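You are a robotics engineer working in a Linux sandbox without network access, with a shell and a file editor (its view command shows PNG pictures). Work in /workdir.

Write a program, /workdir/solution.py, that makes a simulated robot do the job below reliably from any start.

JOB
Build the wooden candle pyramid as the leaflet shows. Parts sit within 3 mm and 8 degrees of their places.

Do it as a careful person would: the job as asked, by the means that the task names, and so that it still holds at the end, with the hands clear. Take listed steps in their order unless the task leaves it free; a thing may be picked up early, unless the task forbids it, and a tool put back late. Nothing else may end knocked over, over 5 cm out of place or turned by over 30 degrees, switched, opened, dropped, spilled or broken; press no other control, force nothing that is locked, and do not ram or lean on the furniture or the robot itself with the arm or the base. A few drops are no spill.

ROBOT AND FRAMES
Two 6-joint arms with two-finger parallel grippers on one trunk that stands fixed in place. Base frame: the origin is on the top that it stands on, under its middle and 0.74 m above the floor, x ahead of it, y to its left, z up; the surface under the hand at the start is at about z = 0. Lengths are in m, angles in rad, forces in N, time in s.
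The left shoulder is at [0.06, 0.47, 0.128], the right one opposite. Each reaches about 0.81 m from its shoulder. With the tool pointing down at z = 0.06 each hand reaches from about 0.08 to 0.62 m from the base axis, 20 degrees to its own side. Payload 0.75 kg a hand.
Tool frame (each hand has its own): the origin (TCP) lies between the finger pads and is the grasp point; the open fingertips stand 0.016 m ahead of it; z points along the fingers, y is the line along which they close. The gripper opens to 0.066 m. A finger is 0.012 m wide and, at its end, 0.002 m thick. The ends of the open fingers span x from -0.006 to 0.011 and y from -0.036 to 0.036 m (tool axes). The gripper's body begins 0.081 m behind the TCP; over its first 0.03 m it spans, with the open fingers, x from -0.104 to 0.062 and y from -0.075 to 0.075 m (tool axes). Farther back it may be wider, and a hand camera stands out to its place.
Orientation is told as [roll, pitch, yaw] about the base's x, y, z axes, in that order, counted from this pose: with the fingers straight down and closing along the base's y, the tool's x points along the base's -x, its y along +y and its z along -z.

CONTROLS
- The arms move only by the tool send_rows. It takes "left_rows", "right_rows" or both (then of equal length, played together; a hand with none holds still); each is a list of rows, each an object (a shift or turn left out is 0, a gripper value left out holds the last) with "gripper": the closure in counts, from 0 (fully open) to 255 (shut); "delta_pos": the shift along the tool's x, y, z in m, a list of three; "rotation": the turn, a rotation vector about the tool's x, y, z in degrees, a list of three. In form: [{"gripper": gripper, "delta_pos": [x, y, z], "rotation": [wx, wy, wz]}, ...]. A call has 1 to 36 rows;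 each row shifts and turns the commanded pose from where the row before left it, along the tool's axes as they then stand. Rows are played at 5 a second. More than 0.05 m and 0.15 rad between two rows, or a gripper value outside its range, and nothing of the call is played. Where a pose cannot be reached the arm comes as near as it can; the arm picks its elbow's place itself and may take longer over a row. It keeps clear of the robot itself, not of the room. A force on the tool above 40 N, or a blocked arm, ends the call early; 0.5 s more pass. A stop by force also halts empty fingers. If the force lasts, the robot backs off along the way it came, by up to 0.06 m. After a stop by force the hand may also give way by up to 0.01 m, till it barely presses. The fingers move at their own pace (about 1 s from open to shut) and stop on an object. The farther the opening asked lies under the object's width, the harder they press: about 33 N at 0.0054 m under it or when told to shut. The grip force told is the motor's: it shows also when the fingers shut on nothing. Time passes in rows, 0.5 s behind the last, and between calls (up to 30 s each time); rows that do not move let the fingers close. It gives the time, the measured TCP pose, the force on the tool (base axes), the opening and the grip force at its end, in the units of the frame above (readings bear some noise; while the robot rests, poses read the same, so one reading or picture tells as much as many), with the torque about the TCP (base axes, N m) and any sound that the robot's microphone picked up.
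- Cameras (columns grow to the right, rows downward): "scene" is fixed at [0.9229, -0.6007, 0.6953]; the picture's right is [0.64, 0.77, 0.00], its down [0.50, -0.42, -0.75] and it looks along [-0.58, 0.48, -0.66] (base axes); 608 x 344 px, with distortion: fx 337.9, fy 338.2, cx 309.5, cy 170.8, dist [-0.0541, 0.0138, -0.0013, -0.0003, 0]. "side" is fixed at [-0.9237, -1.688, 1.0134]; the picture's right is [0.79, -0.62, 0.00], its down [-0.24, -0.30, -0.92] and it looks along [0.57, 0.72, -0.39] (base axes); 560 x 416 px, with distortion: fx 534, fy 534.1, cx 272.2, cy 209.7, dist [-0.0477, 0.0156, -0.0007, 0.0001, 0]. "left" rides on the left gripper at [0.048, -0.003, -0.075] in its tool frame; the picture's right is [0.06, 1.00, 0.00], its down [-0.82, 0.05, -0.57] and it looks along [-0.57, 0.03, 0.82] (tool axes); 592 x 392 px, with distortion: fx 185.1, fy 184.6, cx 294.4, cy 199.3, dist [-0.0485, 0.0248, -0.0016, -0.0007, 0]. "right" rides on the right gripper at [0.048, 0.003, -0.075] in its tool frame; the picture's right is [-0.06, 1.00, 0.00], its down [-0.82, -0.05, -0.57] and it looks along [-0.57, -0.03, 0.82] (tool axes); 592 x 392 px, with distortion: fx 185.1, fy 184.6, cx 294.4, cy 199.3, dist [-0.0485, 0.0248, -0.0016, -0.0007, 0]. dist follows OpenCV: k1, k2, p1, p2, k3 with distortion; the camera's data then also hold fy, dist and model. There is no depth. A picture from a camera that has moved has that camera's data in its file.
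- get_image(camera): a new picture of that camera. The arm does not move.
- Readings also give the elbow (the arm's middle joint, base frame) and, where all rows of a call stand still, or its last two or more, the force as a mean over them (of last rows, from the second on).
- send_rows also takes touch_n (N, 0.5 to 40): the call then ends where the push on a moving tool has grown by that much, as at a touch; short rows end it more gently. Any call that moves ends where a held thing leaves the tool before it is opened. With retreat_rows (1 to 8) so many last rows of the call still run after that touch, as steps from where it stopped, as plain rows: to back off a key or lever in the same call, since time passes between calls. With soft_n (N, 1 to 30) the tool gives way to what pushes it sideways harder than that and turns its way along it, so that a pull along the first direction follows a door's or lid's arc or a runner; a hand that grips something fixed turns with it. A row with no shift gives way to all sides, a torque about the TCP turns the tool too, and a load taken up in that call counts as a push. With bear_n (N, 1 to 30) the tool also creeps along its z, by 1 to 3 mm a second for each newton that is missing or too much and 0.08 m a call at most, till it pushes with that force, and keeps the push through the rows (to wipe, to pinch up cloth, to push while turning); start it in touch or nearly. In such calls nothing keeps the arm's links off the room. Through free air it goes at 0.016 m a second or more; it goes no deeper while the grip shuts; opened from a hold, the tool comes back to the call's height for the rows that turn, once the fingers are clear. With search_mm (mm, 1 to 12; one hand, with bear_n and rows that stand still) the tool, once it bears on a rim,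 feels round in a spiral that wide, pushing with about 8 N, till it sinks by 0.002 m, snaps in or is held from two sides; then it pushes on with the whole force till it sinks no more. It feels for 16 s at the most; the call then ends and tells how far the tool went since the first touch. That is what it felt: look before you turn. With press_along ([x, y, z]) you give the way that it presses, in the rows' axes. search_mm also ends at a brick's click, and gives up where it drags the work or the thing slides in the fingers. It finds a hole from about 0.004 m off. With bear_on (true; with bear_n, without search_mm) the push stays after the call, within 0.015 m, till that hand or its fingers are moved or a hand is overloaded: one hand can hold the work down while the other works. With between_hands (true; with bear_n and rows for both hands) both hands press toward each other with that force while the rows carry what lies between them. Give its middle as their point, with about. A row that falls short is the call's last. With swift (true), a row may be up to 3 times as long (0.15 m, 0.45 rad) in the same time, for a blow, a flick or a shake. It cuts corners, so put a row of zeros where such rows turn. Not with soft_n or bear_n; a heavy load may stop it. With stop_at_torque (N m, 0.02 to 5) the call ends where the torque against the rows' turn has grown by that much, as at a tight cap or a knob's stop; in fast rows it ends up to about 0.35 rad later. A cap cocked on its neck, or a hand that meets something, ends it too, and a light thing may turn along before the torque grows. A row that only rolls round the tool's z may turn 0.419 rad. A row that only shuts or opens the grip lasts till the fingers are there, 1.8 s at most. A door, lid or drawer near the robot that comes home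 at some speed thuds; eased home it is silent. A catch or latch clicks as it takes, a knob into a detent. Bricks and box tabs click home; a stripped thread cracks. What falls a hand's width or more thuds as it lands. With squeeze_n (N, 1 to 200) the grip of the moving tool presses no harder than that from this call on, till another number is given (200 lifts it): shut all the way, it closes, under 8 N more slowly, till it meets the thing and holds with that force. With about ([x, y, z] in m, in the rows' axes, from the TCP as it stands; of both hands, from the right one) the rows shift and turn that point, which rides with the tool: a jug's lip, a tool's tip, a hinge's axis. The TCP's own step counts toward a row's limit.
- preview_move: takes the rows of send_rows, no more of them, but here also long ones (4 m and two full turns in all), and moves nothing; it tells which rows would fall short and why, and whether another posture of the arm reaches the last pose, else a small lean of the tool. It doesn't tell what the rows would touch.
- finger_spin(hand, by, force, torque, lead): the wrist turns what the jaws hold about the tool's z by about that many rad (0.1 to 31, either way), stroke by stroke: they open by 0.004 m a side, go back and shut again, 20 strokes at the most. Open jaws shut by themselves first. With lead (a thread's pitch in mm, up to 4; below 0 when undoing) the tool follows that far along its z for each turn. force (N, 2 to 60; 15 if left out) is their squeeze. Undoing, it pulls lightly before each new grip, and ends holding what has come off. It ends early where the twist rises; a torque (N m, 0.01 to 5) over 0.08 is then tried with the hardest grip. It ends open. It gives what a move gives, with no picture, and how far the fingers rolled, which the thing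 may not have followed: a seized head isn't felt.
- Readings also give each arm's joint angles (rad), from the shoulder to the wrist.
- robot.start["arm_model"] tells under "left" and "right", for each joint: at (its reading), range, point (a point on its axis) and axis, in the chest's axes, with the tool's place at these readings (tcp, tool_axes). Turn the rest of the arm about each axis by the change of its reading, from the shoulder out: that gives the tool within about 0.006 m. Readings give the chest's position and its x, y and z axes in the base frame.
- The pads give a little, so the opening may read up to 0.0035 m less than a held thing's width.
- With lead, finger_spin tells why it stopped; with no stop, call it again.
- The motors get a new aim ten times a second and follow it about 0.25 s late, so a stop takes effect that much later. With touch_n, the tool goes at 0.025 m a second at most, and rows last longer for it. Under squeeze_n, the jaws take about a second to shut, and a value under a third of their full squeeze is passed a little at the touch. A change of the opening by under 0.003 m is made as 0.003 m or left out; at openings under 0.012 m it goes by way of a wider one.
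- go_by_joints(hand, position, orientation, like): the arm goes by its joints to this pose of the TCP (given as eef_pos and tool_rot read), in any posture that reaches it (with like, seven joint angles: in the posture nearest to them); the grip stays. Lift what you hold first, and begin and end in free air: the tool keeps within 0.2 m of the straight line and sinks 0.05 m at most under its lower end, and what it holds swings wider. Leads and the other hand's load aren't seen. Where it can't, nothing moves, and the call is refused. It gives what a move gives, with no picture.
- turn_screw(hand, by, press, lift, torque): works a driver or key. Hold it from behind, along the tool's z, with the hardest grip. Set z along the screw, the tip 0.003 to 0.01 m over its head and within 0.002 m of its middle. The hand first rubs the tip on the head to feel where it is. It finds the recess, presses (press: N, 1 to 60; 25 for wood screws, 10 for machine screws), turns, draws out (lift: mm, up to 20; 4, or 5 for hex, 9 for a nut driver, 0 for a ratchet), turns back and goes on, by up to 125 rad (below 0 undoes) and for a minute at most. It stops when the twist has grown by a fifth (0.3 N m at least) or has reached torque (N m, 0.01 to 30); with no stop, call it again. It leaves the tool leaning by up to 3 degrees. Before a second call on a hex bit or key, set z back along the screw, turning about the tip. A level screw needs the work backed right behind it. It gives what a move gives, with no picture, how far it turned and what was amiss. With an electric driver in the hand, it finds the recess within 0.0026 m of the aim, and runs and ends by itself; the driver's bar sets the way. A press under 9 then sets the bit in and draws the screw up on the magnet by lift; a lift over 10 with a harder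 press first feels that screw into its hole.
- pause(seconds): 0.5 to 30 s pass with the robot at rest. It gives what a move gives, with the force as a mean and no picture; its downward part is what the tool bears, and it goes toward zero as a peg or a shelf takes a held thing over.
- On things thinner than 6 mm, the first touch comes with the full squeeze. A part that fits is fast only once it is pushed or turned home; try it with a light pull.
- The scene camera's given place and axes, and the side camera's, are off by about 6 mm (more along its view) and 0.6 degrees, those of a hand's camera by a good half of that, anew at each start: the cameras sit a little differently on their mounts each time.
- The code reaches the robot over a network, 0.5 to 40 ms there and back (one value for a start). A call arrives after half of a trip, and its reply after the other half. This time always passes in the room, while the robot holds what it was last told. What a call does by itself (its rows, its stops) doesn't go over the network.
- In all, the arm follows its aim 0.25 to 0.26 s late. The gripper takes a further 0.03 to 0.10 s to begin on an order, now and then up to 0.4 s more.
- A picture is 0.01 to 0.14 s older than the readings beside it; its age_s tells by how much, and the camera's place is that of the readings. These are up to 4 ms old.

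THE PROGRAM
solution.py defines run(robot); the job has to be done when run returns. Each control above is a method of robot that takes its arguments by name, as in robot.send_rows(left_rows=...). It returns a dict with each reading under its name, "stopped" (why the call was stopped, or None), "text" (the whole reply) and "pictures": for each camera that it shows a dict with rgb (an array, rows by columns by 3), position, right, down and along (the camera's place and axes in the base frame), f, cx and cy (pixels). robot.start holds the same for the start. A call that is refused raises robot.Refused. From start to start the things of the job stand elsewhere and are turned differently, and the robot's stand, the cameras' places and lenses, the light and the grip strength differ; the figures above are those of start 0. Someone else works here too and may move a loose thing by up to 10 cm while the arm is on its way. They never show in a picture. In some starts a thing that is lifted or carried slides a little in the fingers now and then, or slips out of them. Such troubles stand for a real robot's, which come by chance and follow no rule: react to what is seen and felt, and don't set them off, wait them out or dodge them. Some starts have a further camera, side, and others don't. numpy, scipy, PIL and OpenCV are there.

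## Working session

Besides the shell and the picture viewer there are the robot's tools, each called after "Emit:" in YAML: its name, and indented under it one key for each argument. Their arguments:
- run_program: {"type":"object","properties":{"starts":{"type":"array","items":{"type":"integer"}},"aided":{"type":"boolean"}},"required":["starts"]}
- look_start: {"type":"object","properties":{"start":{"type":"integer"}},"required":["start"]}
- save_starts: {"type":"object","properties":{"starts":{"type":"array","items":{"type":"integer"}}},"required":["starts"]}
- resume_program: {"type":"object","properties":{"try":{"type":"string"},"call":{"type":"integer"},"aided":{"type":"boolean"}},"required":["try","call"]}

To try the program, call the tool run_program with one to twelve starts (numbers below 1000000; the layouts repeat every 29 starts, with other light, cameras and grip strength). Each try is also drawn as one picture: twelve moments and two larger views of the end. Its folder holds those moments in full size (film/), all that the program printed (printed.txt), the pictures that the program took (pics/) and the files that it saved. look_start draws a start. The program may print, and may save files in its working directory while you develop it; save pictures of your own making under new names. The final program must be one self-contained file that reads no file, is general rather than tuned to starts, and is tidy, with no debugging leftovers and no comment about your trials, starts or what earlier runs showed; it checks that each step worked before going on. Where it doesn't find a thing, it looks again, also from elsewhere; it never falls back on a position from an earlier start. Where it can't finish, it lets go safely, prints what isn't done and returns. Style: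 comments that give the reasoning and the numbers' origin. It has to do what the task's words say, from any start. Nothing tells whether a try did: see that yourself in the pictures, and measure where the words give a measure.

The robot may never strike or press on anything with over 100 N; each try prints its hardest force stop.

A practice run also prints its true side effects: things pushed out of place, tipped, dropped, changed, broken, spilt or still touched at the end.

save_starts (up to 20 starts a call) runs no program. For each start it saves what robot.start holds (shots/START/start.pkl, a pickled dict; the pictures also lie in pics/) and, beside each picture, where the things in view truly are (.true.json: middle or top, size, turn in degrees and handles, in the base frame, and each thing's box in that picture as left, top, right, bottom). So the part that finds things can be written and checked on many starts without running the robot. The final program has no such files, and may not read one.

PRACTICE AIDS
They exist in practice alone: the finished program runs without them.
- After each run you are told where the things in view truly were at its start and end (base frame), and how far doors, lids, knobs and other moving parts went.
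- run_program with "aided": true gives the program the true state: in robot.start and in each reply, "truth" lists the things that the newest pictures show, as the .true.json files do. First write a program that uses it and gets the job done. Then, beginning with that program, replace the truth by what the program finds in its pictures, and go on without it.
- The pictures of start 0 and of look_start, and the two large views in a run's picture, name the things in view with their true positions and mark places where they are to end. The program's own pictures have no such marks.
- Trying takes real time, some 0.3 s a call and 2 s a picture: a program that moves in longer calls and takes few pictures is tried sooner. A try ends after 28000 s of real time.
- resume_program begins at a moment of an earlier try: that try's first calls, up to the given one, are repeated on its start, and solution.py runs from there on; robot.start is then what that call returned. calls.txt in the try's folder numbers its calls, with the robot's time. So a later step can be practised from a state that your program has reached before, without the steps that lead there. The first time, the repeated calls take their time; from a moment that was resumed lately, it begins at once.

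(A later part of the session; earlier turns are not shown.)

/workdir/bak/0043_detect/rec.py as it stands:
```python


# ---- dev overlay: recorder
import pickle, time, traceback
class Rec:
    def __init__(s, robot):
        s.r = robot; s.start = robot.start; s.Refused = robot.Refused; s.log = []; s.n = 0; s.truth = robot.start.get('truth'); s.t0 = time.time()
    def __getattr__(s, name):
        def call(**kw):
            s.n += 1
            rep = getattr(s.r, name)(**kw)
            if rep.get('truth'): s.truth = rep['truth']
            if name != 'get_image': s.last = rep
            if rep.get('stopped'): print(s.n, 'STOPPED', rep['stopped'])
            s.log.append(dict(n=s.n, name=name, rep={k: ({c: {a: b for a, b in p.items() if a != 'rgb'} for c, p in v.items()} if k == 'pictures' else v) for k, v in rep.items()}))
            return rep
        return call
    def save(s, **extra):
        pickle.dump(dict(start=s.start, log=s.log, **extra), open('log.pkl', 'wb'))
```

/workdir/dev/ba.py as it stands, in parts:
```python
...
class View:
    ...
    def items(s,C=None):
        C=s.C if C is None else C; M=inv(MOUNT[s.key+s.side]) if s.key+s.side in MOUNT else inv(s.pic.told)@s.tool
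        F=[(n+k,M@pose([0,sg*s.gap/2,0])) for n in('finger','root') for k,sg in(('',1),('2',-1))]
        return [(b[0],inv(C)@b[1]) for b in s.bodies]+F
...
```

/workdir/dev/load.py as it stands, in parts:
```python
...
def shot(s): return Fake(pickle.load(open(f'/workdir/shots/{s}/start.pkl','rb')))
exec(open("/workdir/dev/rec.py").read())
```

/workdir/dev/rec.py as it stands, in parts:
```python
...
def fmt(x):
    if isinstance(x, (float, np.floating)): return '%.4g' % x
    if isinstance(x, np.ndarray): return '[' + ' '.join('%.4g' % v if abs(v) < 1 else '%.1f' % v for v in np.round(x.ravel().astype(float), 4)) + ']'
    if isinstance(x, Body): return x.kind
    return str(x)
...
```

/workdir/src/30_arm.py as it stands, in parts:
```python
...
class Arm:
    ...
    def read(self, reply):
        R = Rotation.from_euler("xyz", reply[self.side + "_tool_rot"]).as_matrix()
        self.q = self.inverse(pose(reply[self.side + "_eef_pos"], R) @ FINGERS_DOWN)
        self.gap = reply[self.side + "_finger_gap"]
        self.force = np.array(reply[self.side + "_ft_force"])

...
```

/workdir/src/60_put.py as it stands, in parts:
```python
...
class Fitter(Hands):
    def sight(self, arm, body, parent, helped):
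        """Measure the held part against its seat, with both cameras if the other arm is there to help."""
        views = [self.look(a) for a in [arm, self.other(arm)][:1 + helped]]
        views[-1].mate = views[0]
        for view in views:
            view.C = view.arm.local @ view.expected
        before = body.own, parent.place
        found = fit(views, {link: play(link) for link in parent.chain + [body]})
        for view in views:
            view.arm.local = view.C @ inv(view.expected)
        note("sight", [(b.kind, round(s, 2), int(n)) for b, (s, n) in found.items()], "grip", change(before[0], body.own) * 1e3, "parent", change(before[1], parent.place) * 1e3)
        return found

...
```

Emit:
resume_program:
  try: "012_start7"
  call: 81
  aided: true

```text
start 7: the program ran to its end; ended at 196 s after 32 calls; force stops 0; side effects: none; picture: runs/013_start7/film.png
truly, at the start (base frame, m): pyramid base middle [0.257, 0.036, 0.016], turned -88.0 degrees; wooden pillar middle [0.345, 0.39, 0.069], turned -83.0 degrees; red candle middle [0.286, 0.383, 0.043], turned -83.0 degrees; wooden pillar middle [0.352, 0.33, 0.069], turned -83.0 degrees; red candle middle [0.293, 0.323, 0.043], turned -83.0 degrees; wooden pillar middle [0.359, 0.271, 0.069], turned -83.0 degrees; red candle middle [0.3, 0.264, 0.043], turned -83.0 degrees; pyramid turntable middle [0.176, 0.347, 0.075], turned 112.0 degrees; little fir tree middle [0.457, 0.421, 0.026], turned 72.0 degrees; little snowman middle [0.393, 0.168, 0.026], turned 17.0 degrees; little bell middle [0.2, 0.439, 0.024], turned -169.0 degrees; three-armed yoke middle [0.163, -0.185, 0.007], turned -61.0 degrees; vane hub middle [0.198, -0.37, 0.024], turned 36.0 degrees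; wooden vane middle [0.35, -0.125, 0.026], turned 0.0 degrees; wooden vane middle [-0.031, -0.33, 0.011], turned -69.0 degrees; wooden vane middle [0.53, -0.245, 0.011], turned 43.0 degrees
truly, at the end (base frame, m): pyramid base middle [0.257, 0.036, 0.016], turned -88.0 degrees; wooden pillar middle [0.345, 0.39, 0.069], turned -83.0 degrees; red candle middle [0.286, 0.383, 0.043], turned -83.0 degrees; wooden pillar middle [0.352, 0.33, 0.069], turned -83.0 degrees; red candle middle [0.293, 0.323, 0.043], turned -83.0 degrees; wooden pillar middle [0.359, 0.271, 0.069], turned -83.0 degrees; red candle middle [0.3, 0.264, 0.043], turned -83.0 degrees; pyramid turntable middle [0.257, 0.036, 0.093], turned 92.0 degrees; little fir tree middle [0.457, 0.421, 0.026], turned 72.0 degrees; little snowman middle [0.393, 0.168, 0.026], turned 17.0 degrees; little bell middle [0.2, 0.439, 0.024], turned -169.0 degrees; three-armed yoke middle [0.163, -0.185, 0.007], turned -61.0 degrees; vane hub middle [0.198, -0.37, 0.024], turned 36.0 degrees; wooden vane middle [0.35, -0.125, 0.026], turned 0.0 degrees; wooden vane middle [-0.031, -0.33, 0.011], turned -69.0 degrees; wooden vane middle [0.53, -0.245, 0.011], turned 43.0 degrees
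real 45 pics 7 moves 35 cpu 4 calls 113
```

```bash
cd /workdir; cat runs/013_start7/notes.txt; cat > sheet <<'E'
#!/usr/bin/env python3
import sys,glob,cv2,numpy as np
run=sys.argv[1]; lo,hi=(int(sys.argv[2]),int(sys.argv[3])) if len(sys.argv)>3 else (0,99999); sc=float(sys.argv[4]) if len(sys.argv)>4 else 1
fs=sorted(glob.glob(f'/workdir/runs/{run}/fits/*.jpg'),key=lambda f:int(f.split('_')[-1][:-4])); ims=[]
for f in fs:
    if lo<=int(f.split('/')[-1].split('_')[0])<=hi:
        im=cv2.imread(f); ims+=[cv2.resize(im[:,k:k+440],None,fx=sc,fy=sc,interpolation=cv2.INTER_AREA) for k in range(0,im.shape[1],440)]
nc=int(4.1/sc); ims=ims[:nc*int(4.1/sc)]
while len(ims)%nc: ims.append(ims[0]*0)
cv2.imwrite('/workdir/v/a.png',np.vstack([np.hstack(ims[i:i+nc]) for i in range(0,len(ims),nc)]))
E
chmod +x sheet; ./sheet 013_start7
```

```text
 81    1 CHECKPOINT resumed
 81    1 pick turntable left 20 [0 -0 135.8]
 83    2 track turntable 1 0.6663 159 [-0.0562 0.5152 -0.1528 5.2 -2.8 3.0]
 86    2 track turntable 2 0.6747 442 [-0.0753 -0.2264 -0 -2.8 4.7 -3.6]
 89    2 at grasp [-0.2121 -0.1038 0.0216 0.9405 1.6 1.6]
 90    2 shut 7 8.1
 93    2 grip turntable 1.063 0.718 308.5 [-0.8965 0.1214 0.1449 3.7 0.9428 6.2]
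 98    3 sight [('base', np.float64(0.54), 513), ('turntable', np.float64(0.69), 522)] grip [0.1079 0.0077 -0.2025 -0.3329 0.1069 0.0554] parent [-0.1375 -0.4954 -0.4273 -0.4356 -0.773 -1.0]
 98    3 offset [1.1 -0.4348 14.4 -2.7 0.5883 1.8]
104    3 sight [('base', np.float64(0.55), 517), ('turntable', np.float64(0.65), 521)] grip [0.0778 -0.0281 0.1037 0.3212 -0.5993 3.0] parent [-0.142 -0.2689 -0.2891 -1.4 0.3279 -0.1566]
104    3 offset [0.5641 -0.1999 9.4 2.3 -0.4763 0.5384]
105    3 down 4.414 [0.2381 -0.2325 5.3 -0.8435 -0.4119 0.8488] [1.6 -2.8 0.4]
106    3 down 0.3403 [-0.3032 -0.0728 0.4498 -2.7 -0.9707 1.5] [0.4 -0.3 -0.3]
108    3 sight [('base', np.float64(0.54), 535), ('turntable', np.float64(0.65), 522)] grip [0.1811 0.8223 0.0139 6.2 -1.0 4.5] parent [-0.1572 -0.1576 -0.072 -0.1656 -0.1771 0.1908]
108    3 offset [-0.0697 0.6155 0.3105 2.4 -0.7816 5.4]
113    4 sight [('base', np.float64(0.53), 525), ('turntable', np.float64(0.68), 470)] grip [0.0924 -0.1374 -0.3477 -0.856 2.4 1.9] parent [-0.1427 -0.3512 -0.2142 -2.5 0.9792 -1.5]
113    4 SEATED turntable [0.0251 0.4796 -0.1377 1.5 1.6 7.3]
113    4 CHECKPOINT turntable
```

View /workdir/v/a.png

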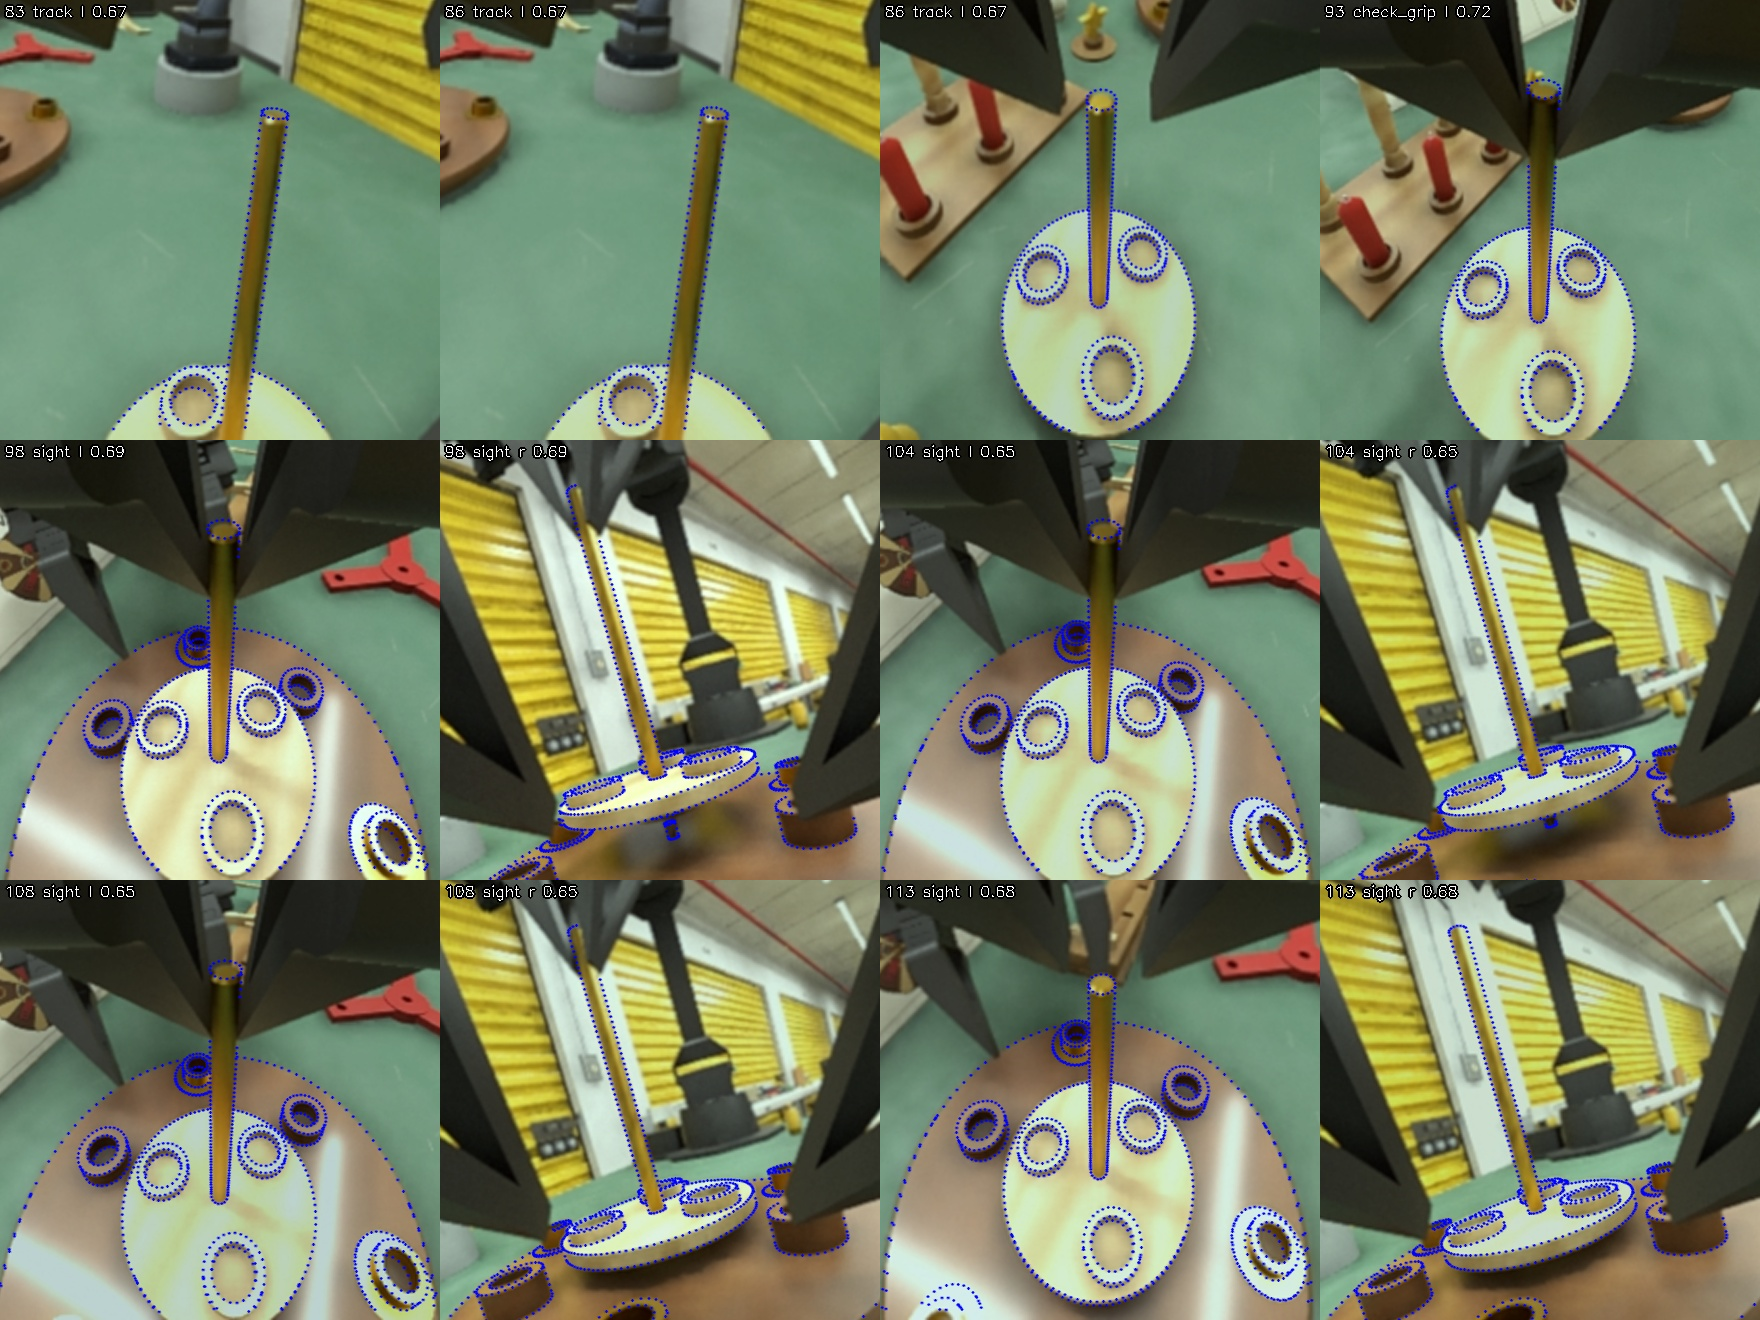

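```bash
cd /workdir; python3 - <<'E'
p='src/60_put.py'; s=open(p).read()
s=s.replace('[(b.kind, round(s, 2), int(n)) for b, (s, n) in found.items()]','" ".join("%s %.2f/%d" % (b.kind[:3], s, n) for b, (s, n) in found.items())')
open(p,'w').write(s)
p='dev/rec.py'; s=open(p).read()
s=s.replace("""'[' + ' '.join('%.4g' % v if abs(v) < 1 else '%.1f' % v for v in np.round(x.ravel().astype(float), 4)) + ']'""","""'[' + ' '.join(('%.3f' if np.abs(x).max() < 0.75 and x.size == 3 else '%.1f') % v for v in x.ravel().astype(float)) + ']'""").replace("'%.4g' % x","'%.3g' % x")
open(p,'w').write(s)
E
./cfg 013_start7 113 11
```

```text
(no output)
```

Emit:
resume_program:
  try: "013_start7"
  call: 113
  aided: true

```text
start 7: the program ran to its end; ended at 367 s after 90 calls; force stops 0; side effects: cp snowman is still touched; picture: runs/014_start7/film.png
truly, at the start (base frame, m): pyramid base middle [0.257, 0.036, 0.016], turned -88.0 degrees; wooden pillar middle [0.345, 0.39, 0.069], turned -83.0 degrees; red candle middle [0.286, 0.383, 0.043], turned -83.0 degrees; wooden pillar middle [0.352, 0.33, 0.069], turned -83.0 degrees; red candle middle [0.293, 0.323, 0.043], turned -83.0 degrees; wooden pillar middle [0.359, 0.271, 0.069], turned -83.0 degrees; red candle middle [0.3, 0.264, 0.043], turned -83.0 degrees; pyramid turntable middle [0.176, 0.347, 0.075], turned 112.0 degrees; little fir tree middle [0.457, 0.421, 0.026], turned 72.0 degrees; little snowman middle [0.393, 0.168, 0.026], turned 17.0 degrees; little bell middle [0.2, 0.439, 0.024], turned -169.0 degrees; three-armed yoke middle [0.163, -0.185, 0.007], turned -61.0 degrees; vane hub middle [0.198, -0.37, 0.024], turned 36.0 degrees; wooden vane middle [0.35, -0.125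, 0.026], turned 0.0 degrees; wooden vane middle [-0.031, -0.33, 0.011], turned -69.0 degrees; wooden vane middle [0.53, -0.245, 0.011], turned 43.0 degrees
truly, at the end (base frame, m): pyramid base middle [0.257, 0.035, 0.016], turned -88.0 degrees; wooden pillar middle [0.345, 0.39, 0.069], turned -83.0 degrees; red candle middle [0.286, 0.383, 0.043], turned -83.0 degrees; wooden pillar middle [0.352, 0.33, 0.069], turned -83.0 degrees; red candle middle [0.293, 0.323, 0.043], turned -83.0 degrees; wooden pillar middle [0.359, 0.271, 0.069], turned -83.0 degrees; red candle middle [0.3, 0.264, 0.043], turned -83.0 degrees; pyramid turntable middle [0.257, 0.035, 0.093], turned 91.0 degrees; little fir tree middle [0.242, 0.06, 0.06], turned 28.0 degrees; little snowman middle [0.392, 0.17, 0.066], turned 17.0 degrees; little bell middle [0.287, 0.036, 0.058], turned 163.0 degrees; three-armed yoke middle [0.163, -0.185, 0.007], turned -61.0 degrees; vane hub middle [0.198, -0.37, 0.024], turned 36.0 degrees; wooden vane middle [0.35, -0.125, 0.026], turned 0.0 degrees; wooden vane middle [-0.031, -0.33, 0.011], turned -69.0 degrees; wooden vane middle [0.53, -0.245, 0.011], turned 43.0 degrees
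Traceback (most recent call last):
  File "solution.py", line 1745, in run
    S.step(kind); checkpoint(S, kind)
    ~~~~~~^^^^^^
  File "solution.py", line 1645, in step
    self.mount(body, seat)
    ~~~~~~~~~~^^^^^^^^^^^^
  File "solution.py", line 1614, in mount
    self.insert(body, seat)
    ~~~~~~~~~~~^^^^^^^^^^^^
  File "solution.py", line 1578, in insert
    raise Trouble(f"no way to the {body.kind}'s place")
<run_path>.Trouble: no way to the snowman's place
real 133 pics 15 moves 109 cpu 10 calls 203
```

```bash
cd /workdir; cat runs/014_start7/notes.txt | cut -c1-170; ./sheet 014_start7 0 999 0.8
```

```text
113    1 CHECKPOINT resumed
113    1 pick bell left 30 [0.0 0.0 28.1]
117    2 track bell 1 0.648 51.6 [1.2 0.1 -0.9 -0.5 -6.3 0.0]
121    2 track bell 2 0.626 132 [-0.1 0.3 0.2 -0.9 -4.0 -0.0]
125    2 at grasp [0.2 0.2 -0.2 -1.4 -1.4 2.2]
126    2 shut 20 18.9
129    2 grip bell 1.05 0.555 83.2 [0.2 0.2 -0.3 1.5 -21.0 -1.1]
134    3 sight tur 0.72/563 bas 0.54/599 bel 0.51/135 grip [0.1 0.1 0.1 -2.7 0.3 0.0] parent [0.8 0.9 1.4 0.2 -6.7 -0.1]
134    3 offset [0.4 -1.0 9.5 -5.7 -2.1 -0.4]
138    4 sight tur 0.72/562 bas 0.53/607 bel 0.50/133 grip [0.0 0.1 0.1 0.2 1.3 -0.0] parent [-0.2 -0.1 -0.7 0.0 -1.6 1.3]
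138    4 offset [0.6 0.1 9.8 -0.4 -0.1 -3.9]
139    4 down 4.78 [2.0 -0.4 7.5 -3.2 -5.8 0.8] [1.5 -2.1 0.8]
140    4 wiggled [-0.1 0.2 3.4 -0.8 0.7 1.7] [3.4 -5.2 0.3]
141    4 down -1.64 [0.3 0.3 -0.6 -1.1 -1.4 1.0] [2.0 -1.5 4.8]
143    4 sight tur 0.69/505 bas 0.53/593 bel 0.48/97 grip [-0.3 -0.2 -0.1 -1.3 3.5 0.0] parent [0.3 -0.4 0.0 3.4 20.8 -4.7]
143    4 offset [-0.7 -0.1 -0.4 4.6 -18.0 6.3]
148    4 sight tur 0.72/579 bas 0.55/662 bel 0.54/88 grip [0.2 0.2 -0.0 -5.7 20.4 0.0] parent [-0.3 -0.5 -0.4 -4.4 -19.3 -2.5]
148    4 SEATED bell [0.0 -0.3 -0.6 -3.0 0.5 7.7]
148    4 CHECKPOINT bell
148    4 pick tree left 20 [-0.0 0.0 16.8]
153    6 track tree 1 0.707 42.8 [0.3 -0.2 0.5 -4.3 -5.3 -0.2]
156    6 track tree 2 0.712 106 [-0.1 -0.0 0.2 7.6 2.0 -0.2]
162    6 at grasp [-0.1 -0.0 0.2 0.6 -0.3 -3.7]
163    6 shut 22.4 23.6
166    6 grip tree 1 0.698 57 [-0.0 0.0 -0.4 0.3 15.0 -0.1]
171    7 sight tur 0.65/477 bas 0.57/573 tre 0.45/94 grip [0.1 -0.0 -0.1 0.4 1.0 -0.0] parent [-0.2 0.6 0.8 3.0 1.6 -2.2]
171    7 offset [-0.1 -0.5 9.2 -0.4 -4.6 1.0]
177    7 sight tur 0.66/482 bas 0.58/568 tre 0.48/94 grip [0.1 -0.0 -0.1 -0.6 -1.0 -0.0] parent [-0.2 0.3 -0.2 1.9 1.3 0.2]
177    7 offset [0.8 -0.1 9.2 -3.0 -4.1 1.3]
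178    7 down 4.16 [1.4 0.1 5.4 1.4 -5.1 5.1] [-0.5 0.8 2.2]
179    7 down 0.401 [1.8 -0.4 4.9 0.8 -11.4 -2.1] [-1.9 3.8 14.0]
180    7 wiggled [1.1 -1.0 1.7 -2.0 -1.2 1.7] [1.3 -4.3 -0.1]
181    7 down -2.5 [1.6 -0.5 -0.5 -2.2 -3.5 -3.9] [-3.4 6.5 8.5]
183    7 sight tur 0.66/453 bas 0.58/569 tre 0.44/64 grip [-0.4 0.1 0.4 1.2 15.4 -0.0] parent [0.1 -0.7 0.2 -2.6 -1.4 -12.0]
183    7 offset [0.6 -0.3 -0.2 0.9 15.5 8.7]
188    8 sight tur 0.67/533 bas 0.61/612 tre 0.60/81 grip [-0.2 0.1 -0.2 0.2 -5.8 0.0] parent [0.2 0.0 -0.0 1.6 2.3 -1.2]
188    8 SEATED tree [0.5 -0.3 -0.3 1.1 9.8 9.7]
188    8 CHECKPOINT tree
188    8 pick snowman left 10 [-0.0 0.0 19.3]
192    9 track snowman 1 0.562 96 [1.0 -0.6 -0.3 2.1 -7.2 -0.0]
195    9 track snowman 2 0.541 187 [-0.5 0.1 0.1 -1.3 5.5 -0.0]
199    9 at grasp [-0.1 0.2 -0.1 -1.8 0.8 2.0]
200    9 shut 21.2 23.2
203    9 grip snowman 0.864 0.533 96.4 [0.5 0.0 -0.9 -4.1 0.1 0.8]
```

View /workdir/v/a.png

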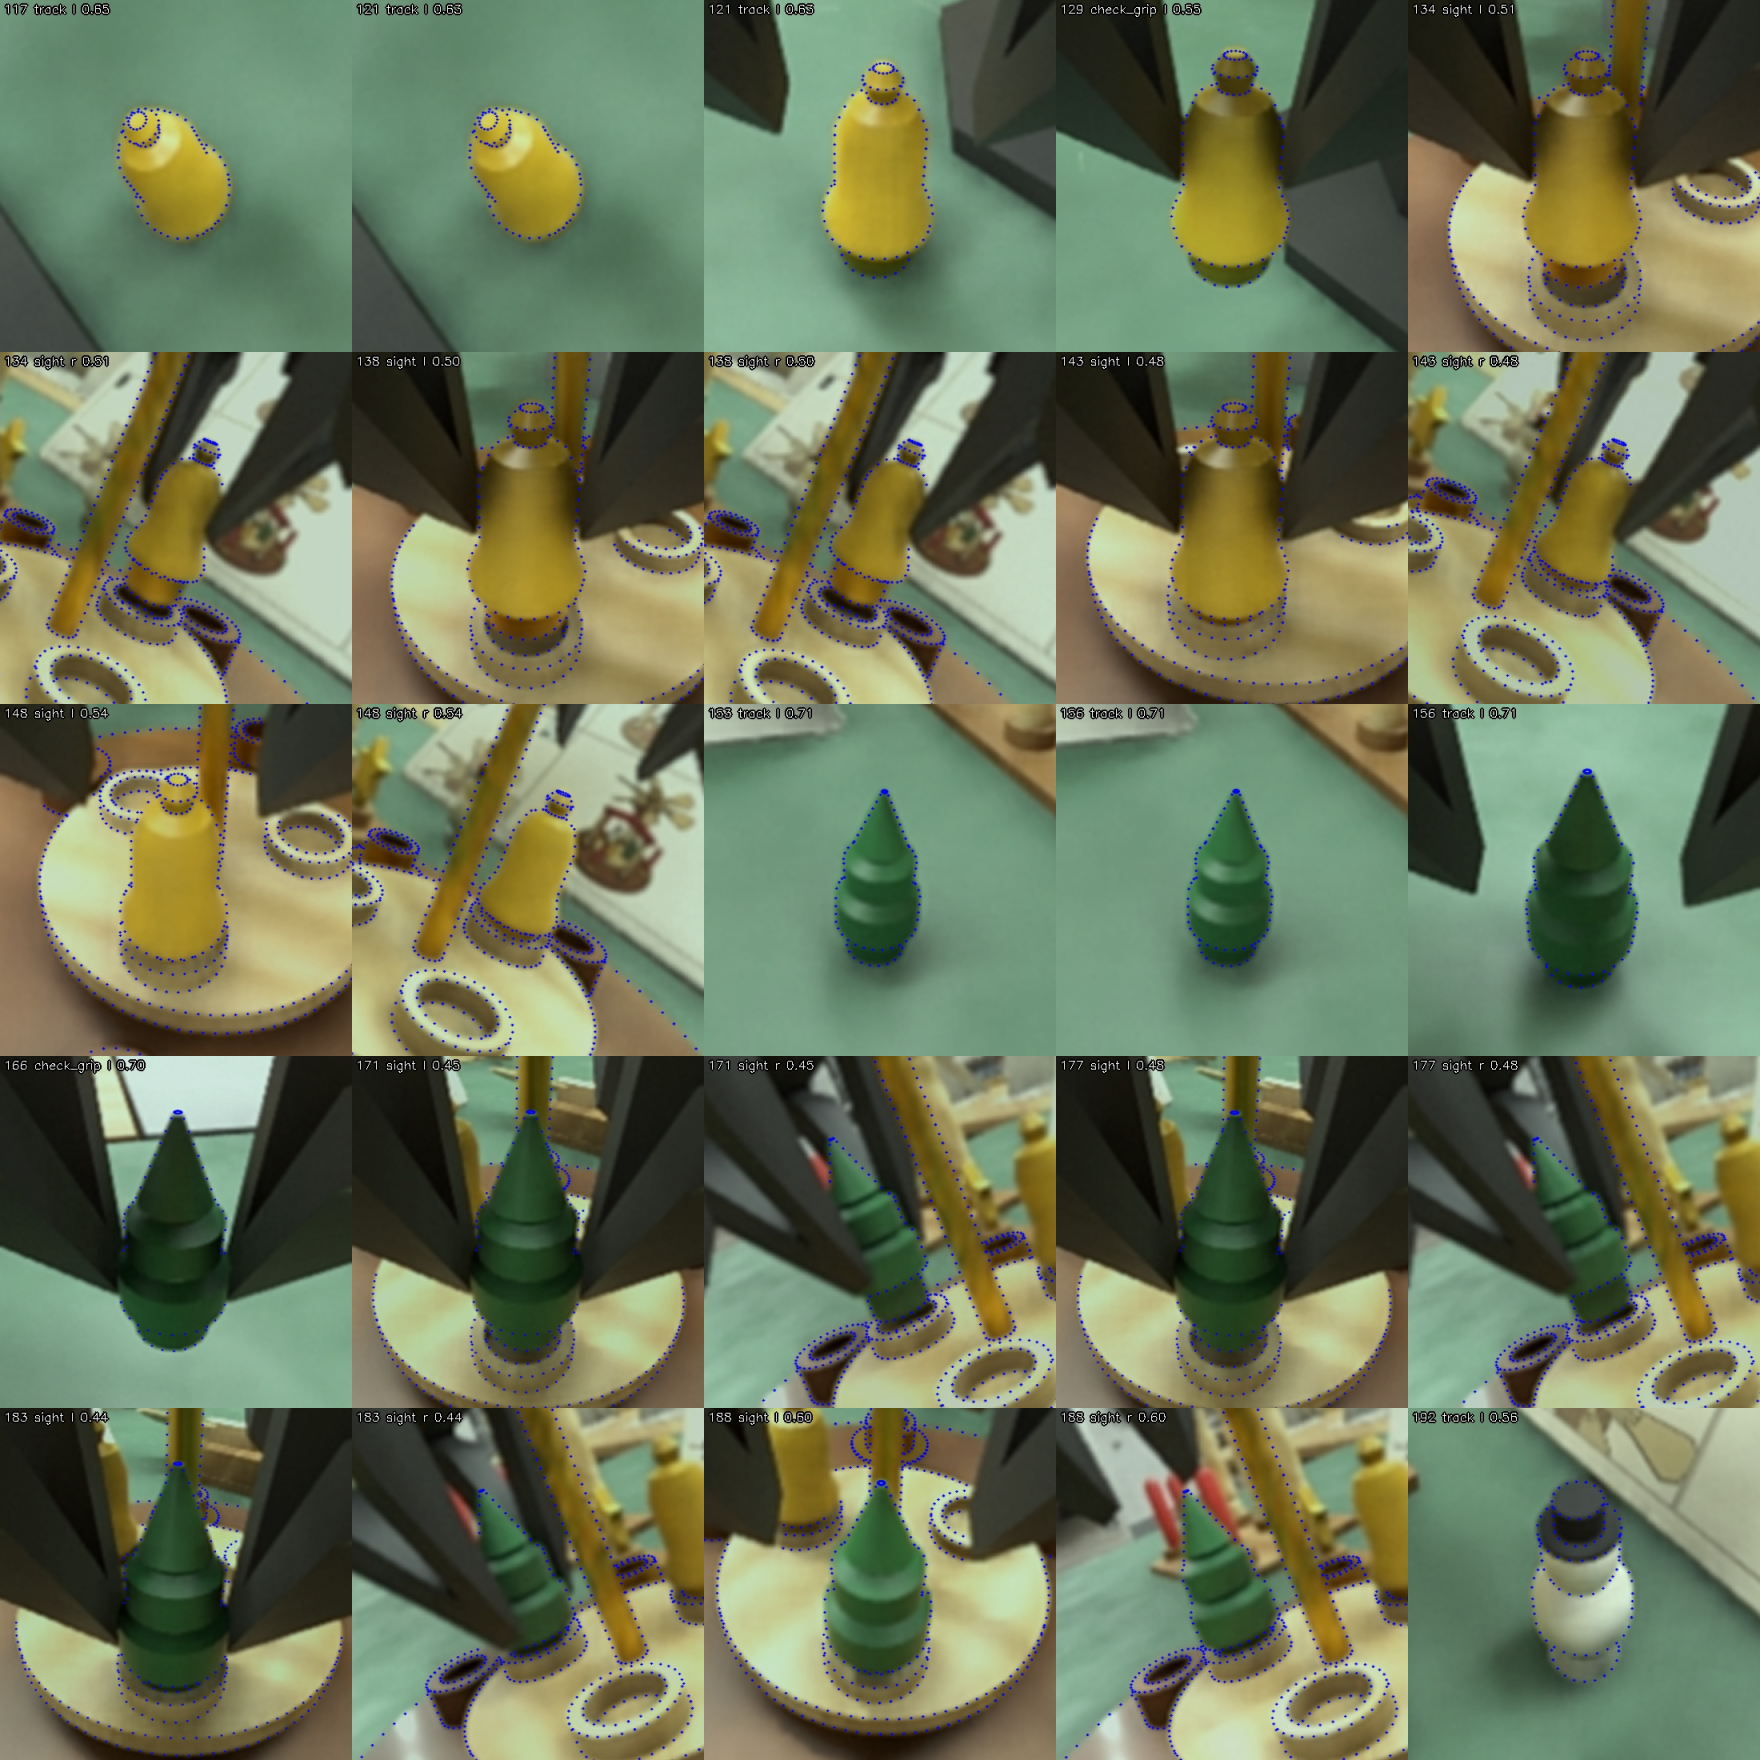

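```bash
cd /workdir; ls; wc -l src/*.py dev/*.py; cat mk cfg save sheet; ls runs
```

```text
bak
cfg
dev
lay.py
mk
pics
runs
save
sheet
shots
solution.py
src
start0
v
    78 src/00_head.py
   171 src/10_shape.py
    83 src/12_parts.py
   264 src/20_vision.py
   170 src/30_arm.py
   132 src/40_space.py
    78 src/45_calibrate.py
   172 src/46_find.py
   117 src/48_survey.py
   152 src/50_grasp.py
   121 src/55_take.py
    76 src/60_put.py
    35 src/70_job.py
    12 dev/an.py
   147 dev/ba.py
    13 dev/dbg.py
    12 dev/geo0.py
   109 dev/geom.py
    29 dev/hooks.py
    24 dev/kin.py
     8 dev/load.py
    36 dev/logs.py
    20 dev/m1.py
    19 dev/m2.py
    22 dev/m3.py
    18 dev/m4.py
    37 dev/m5.py
    20 dev/m6.py
    28 dev/m7.py
    66 dev/m8.py
    64 dev/pmodels.py
    47 dev/rec.py
    13 dev/scene17.py
    21 dev/simrobot.py
    46 dev/x0.py
    11 dev/x1.py
    37 dev/x2.py
    35 dev/x3.py
    24 dev/x4.py
    23 dev/x5.py
    39 dev/x6.py
    10 dev/x7.py
    10 dev/x8.py
    53 dev/xlib.py
  2702 total
#!/bin/bash
cd /workdir; cat src/*.py "$@" > solution.py
#!/bin/bash
# cfg try call steps [overlay]
cd /workdir; echo "{\"try\": \"$1\", \"call\": $2, \"steps\": $3}" > dev/cfg.json; ./mk dev/dbg.py dev/rec.py dev/hooks.py ${4:-dev/x8.py}; python3 -c "import solution"
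#!/bin/bash
cd /workdir; d=bak/$(date +%H%M)_$1; mkdir -p $d; cp -r src dev/*.py $d/
#!/usr/bin/env python3
import sys,glob,cv2,numpy as np
run=sys.argv[1]; lo,hi=(int(sys.argv[2]),int(sys.argv[3])) if len(sys.argv)>3 else (0,99999); sc=float(sys.argv[4]) if len(sys.argv)>4 else 1
fs=sorted(glob.glob(f'/workdir/runs/{run}/fits/*.jpg'),key=lambda f:int(f.split('_')[-1][:-4])); ims=[]
for f in fs:
    if lo<=int(f.split('/')[-1].split('_')[0])<=hi:
        im=cv2.imread(f); ims+=[cv2.resize(im[:,k:k+440],None,fx=sc,fy=sc,interpolation=cv2.INTER_AREA) for k in range(0,im.shape[1],440)]
nc=int(4.1/sc); ims=ims[:nc*int(4.1/sc)]
while len(ims)%nc: ims.append(ims[0]*0)
cv2.imwrite('/workdir/v/a.png',np.vstack([np.hstack(ims[i:i+nc]) for i in range(0,len(ims),nc)]))
002_start1
004_start0
005_start0
005_start17
005_start29
005_start8
006_start17
006_start8
007_start10
007_start17
008_start17
009_start0
009_start17
009_start8
010_start0
011_start1
011_start12
011_start2
011_start3
011_start4
011_start5
011_start6
011_start7
012_start3
012_start4
012_start7
013_start7
014_start7
```

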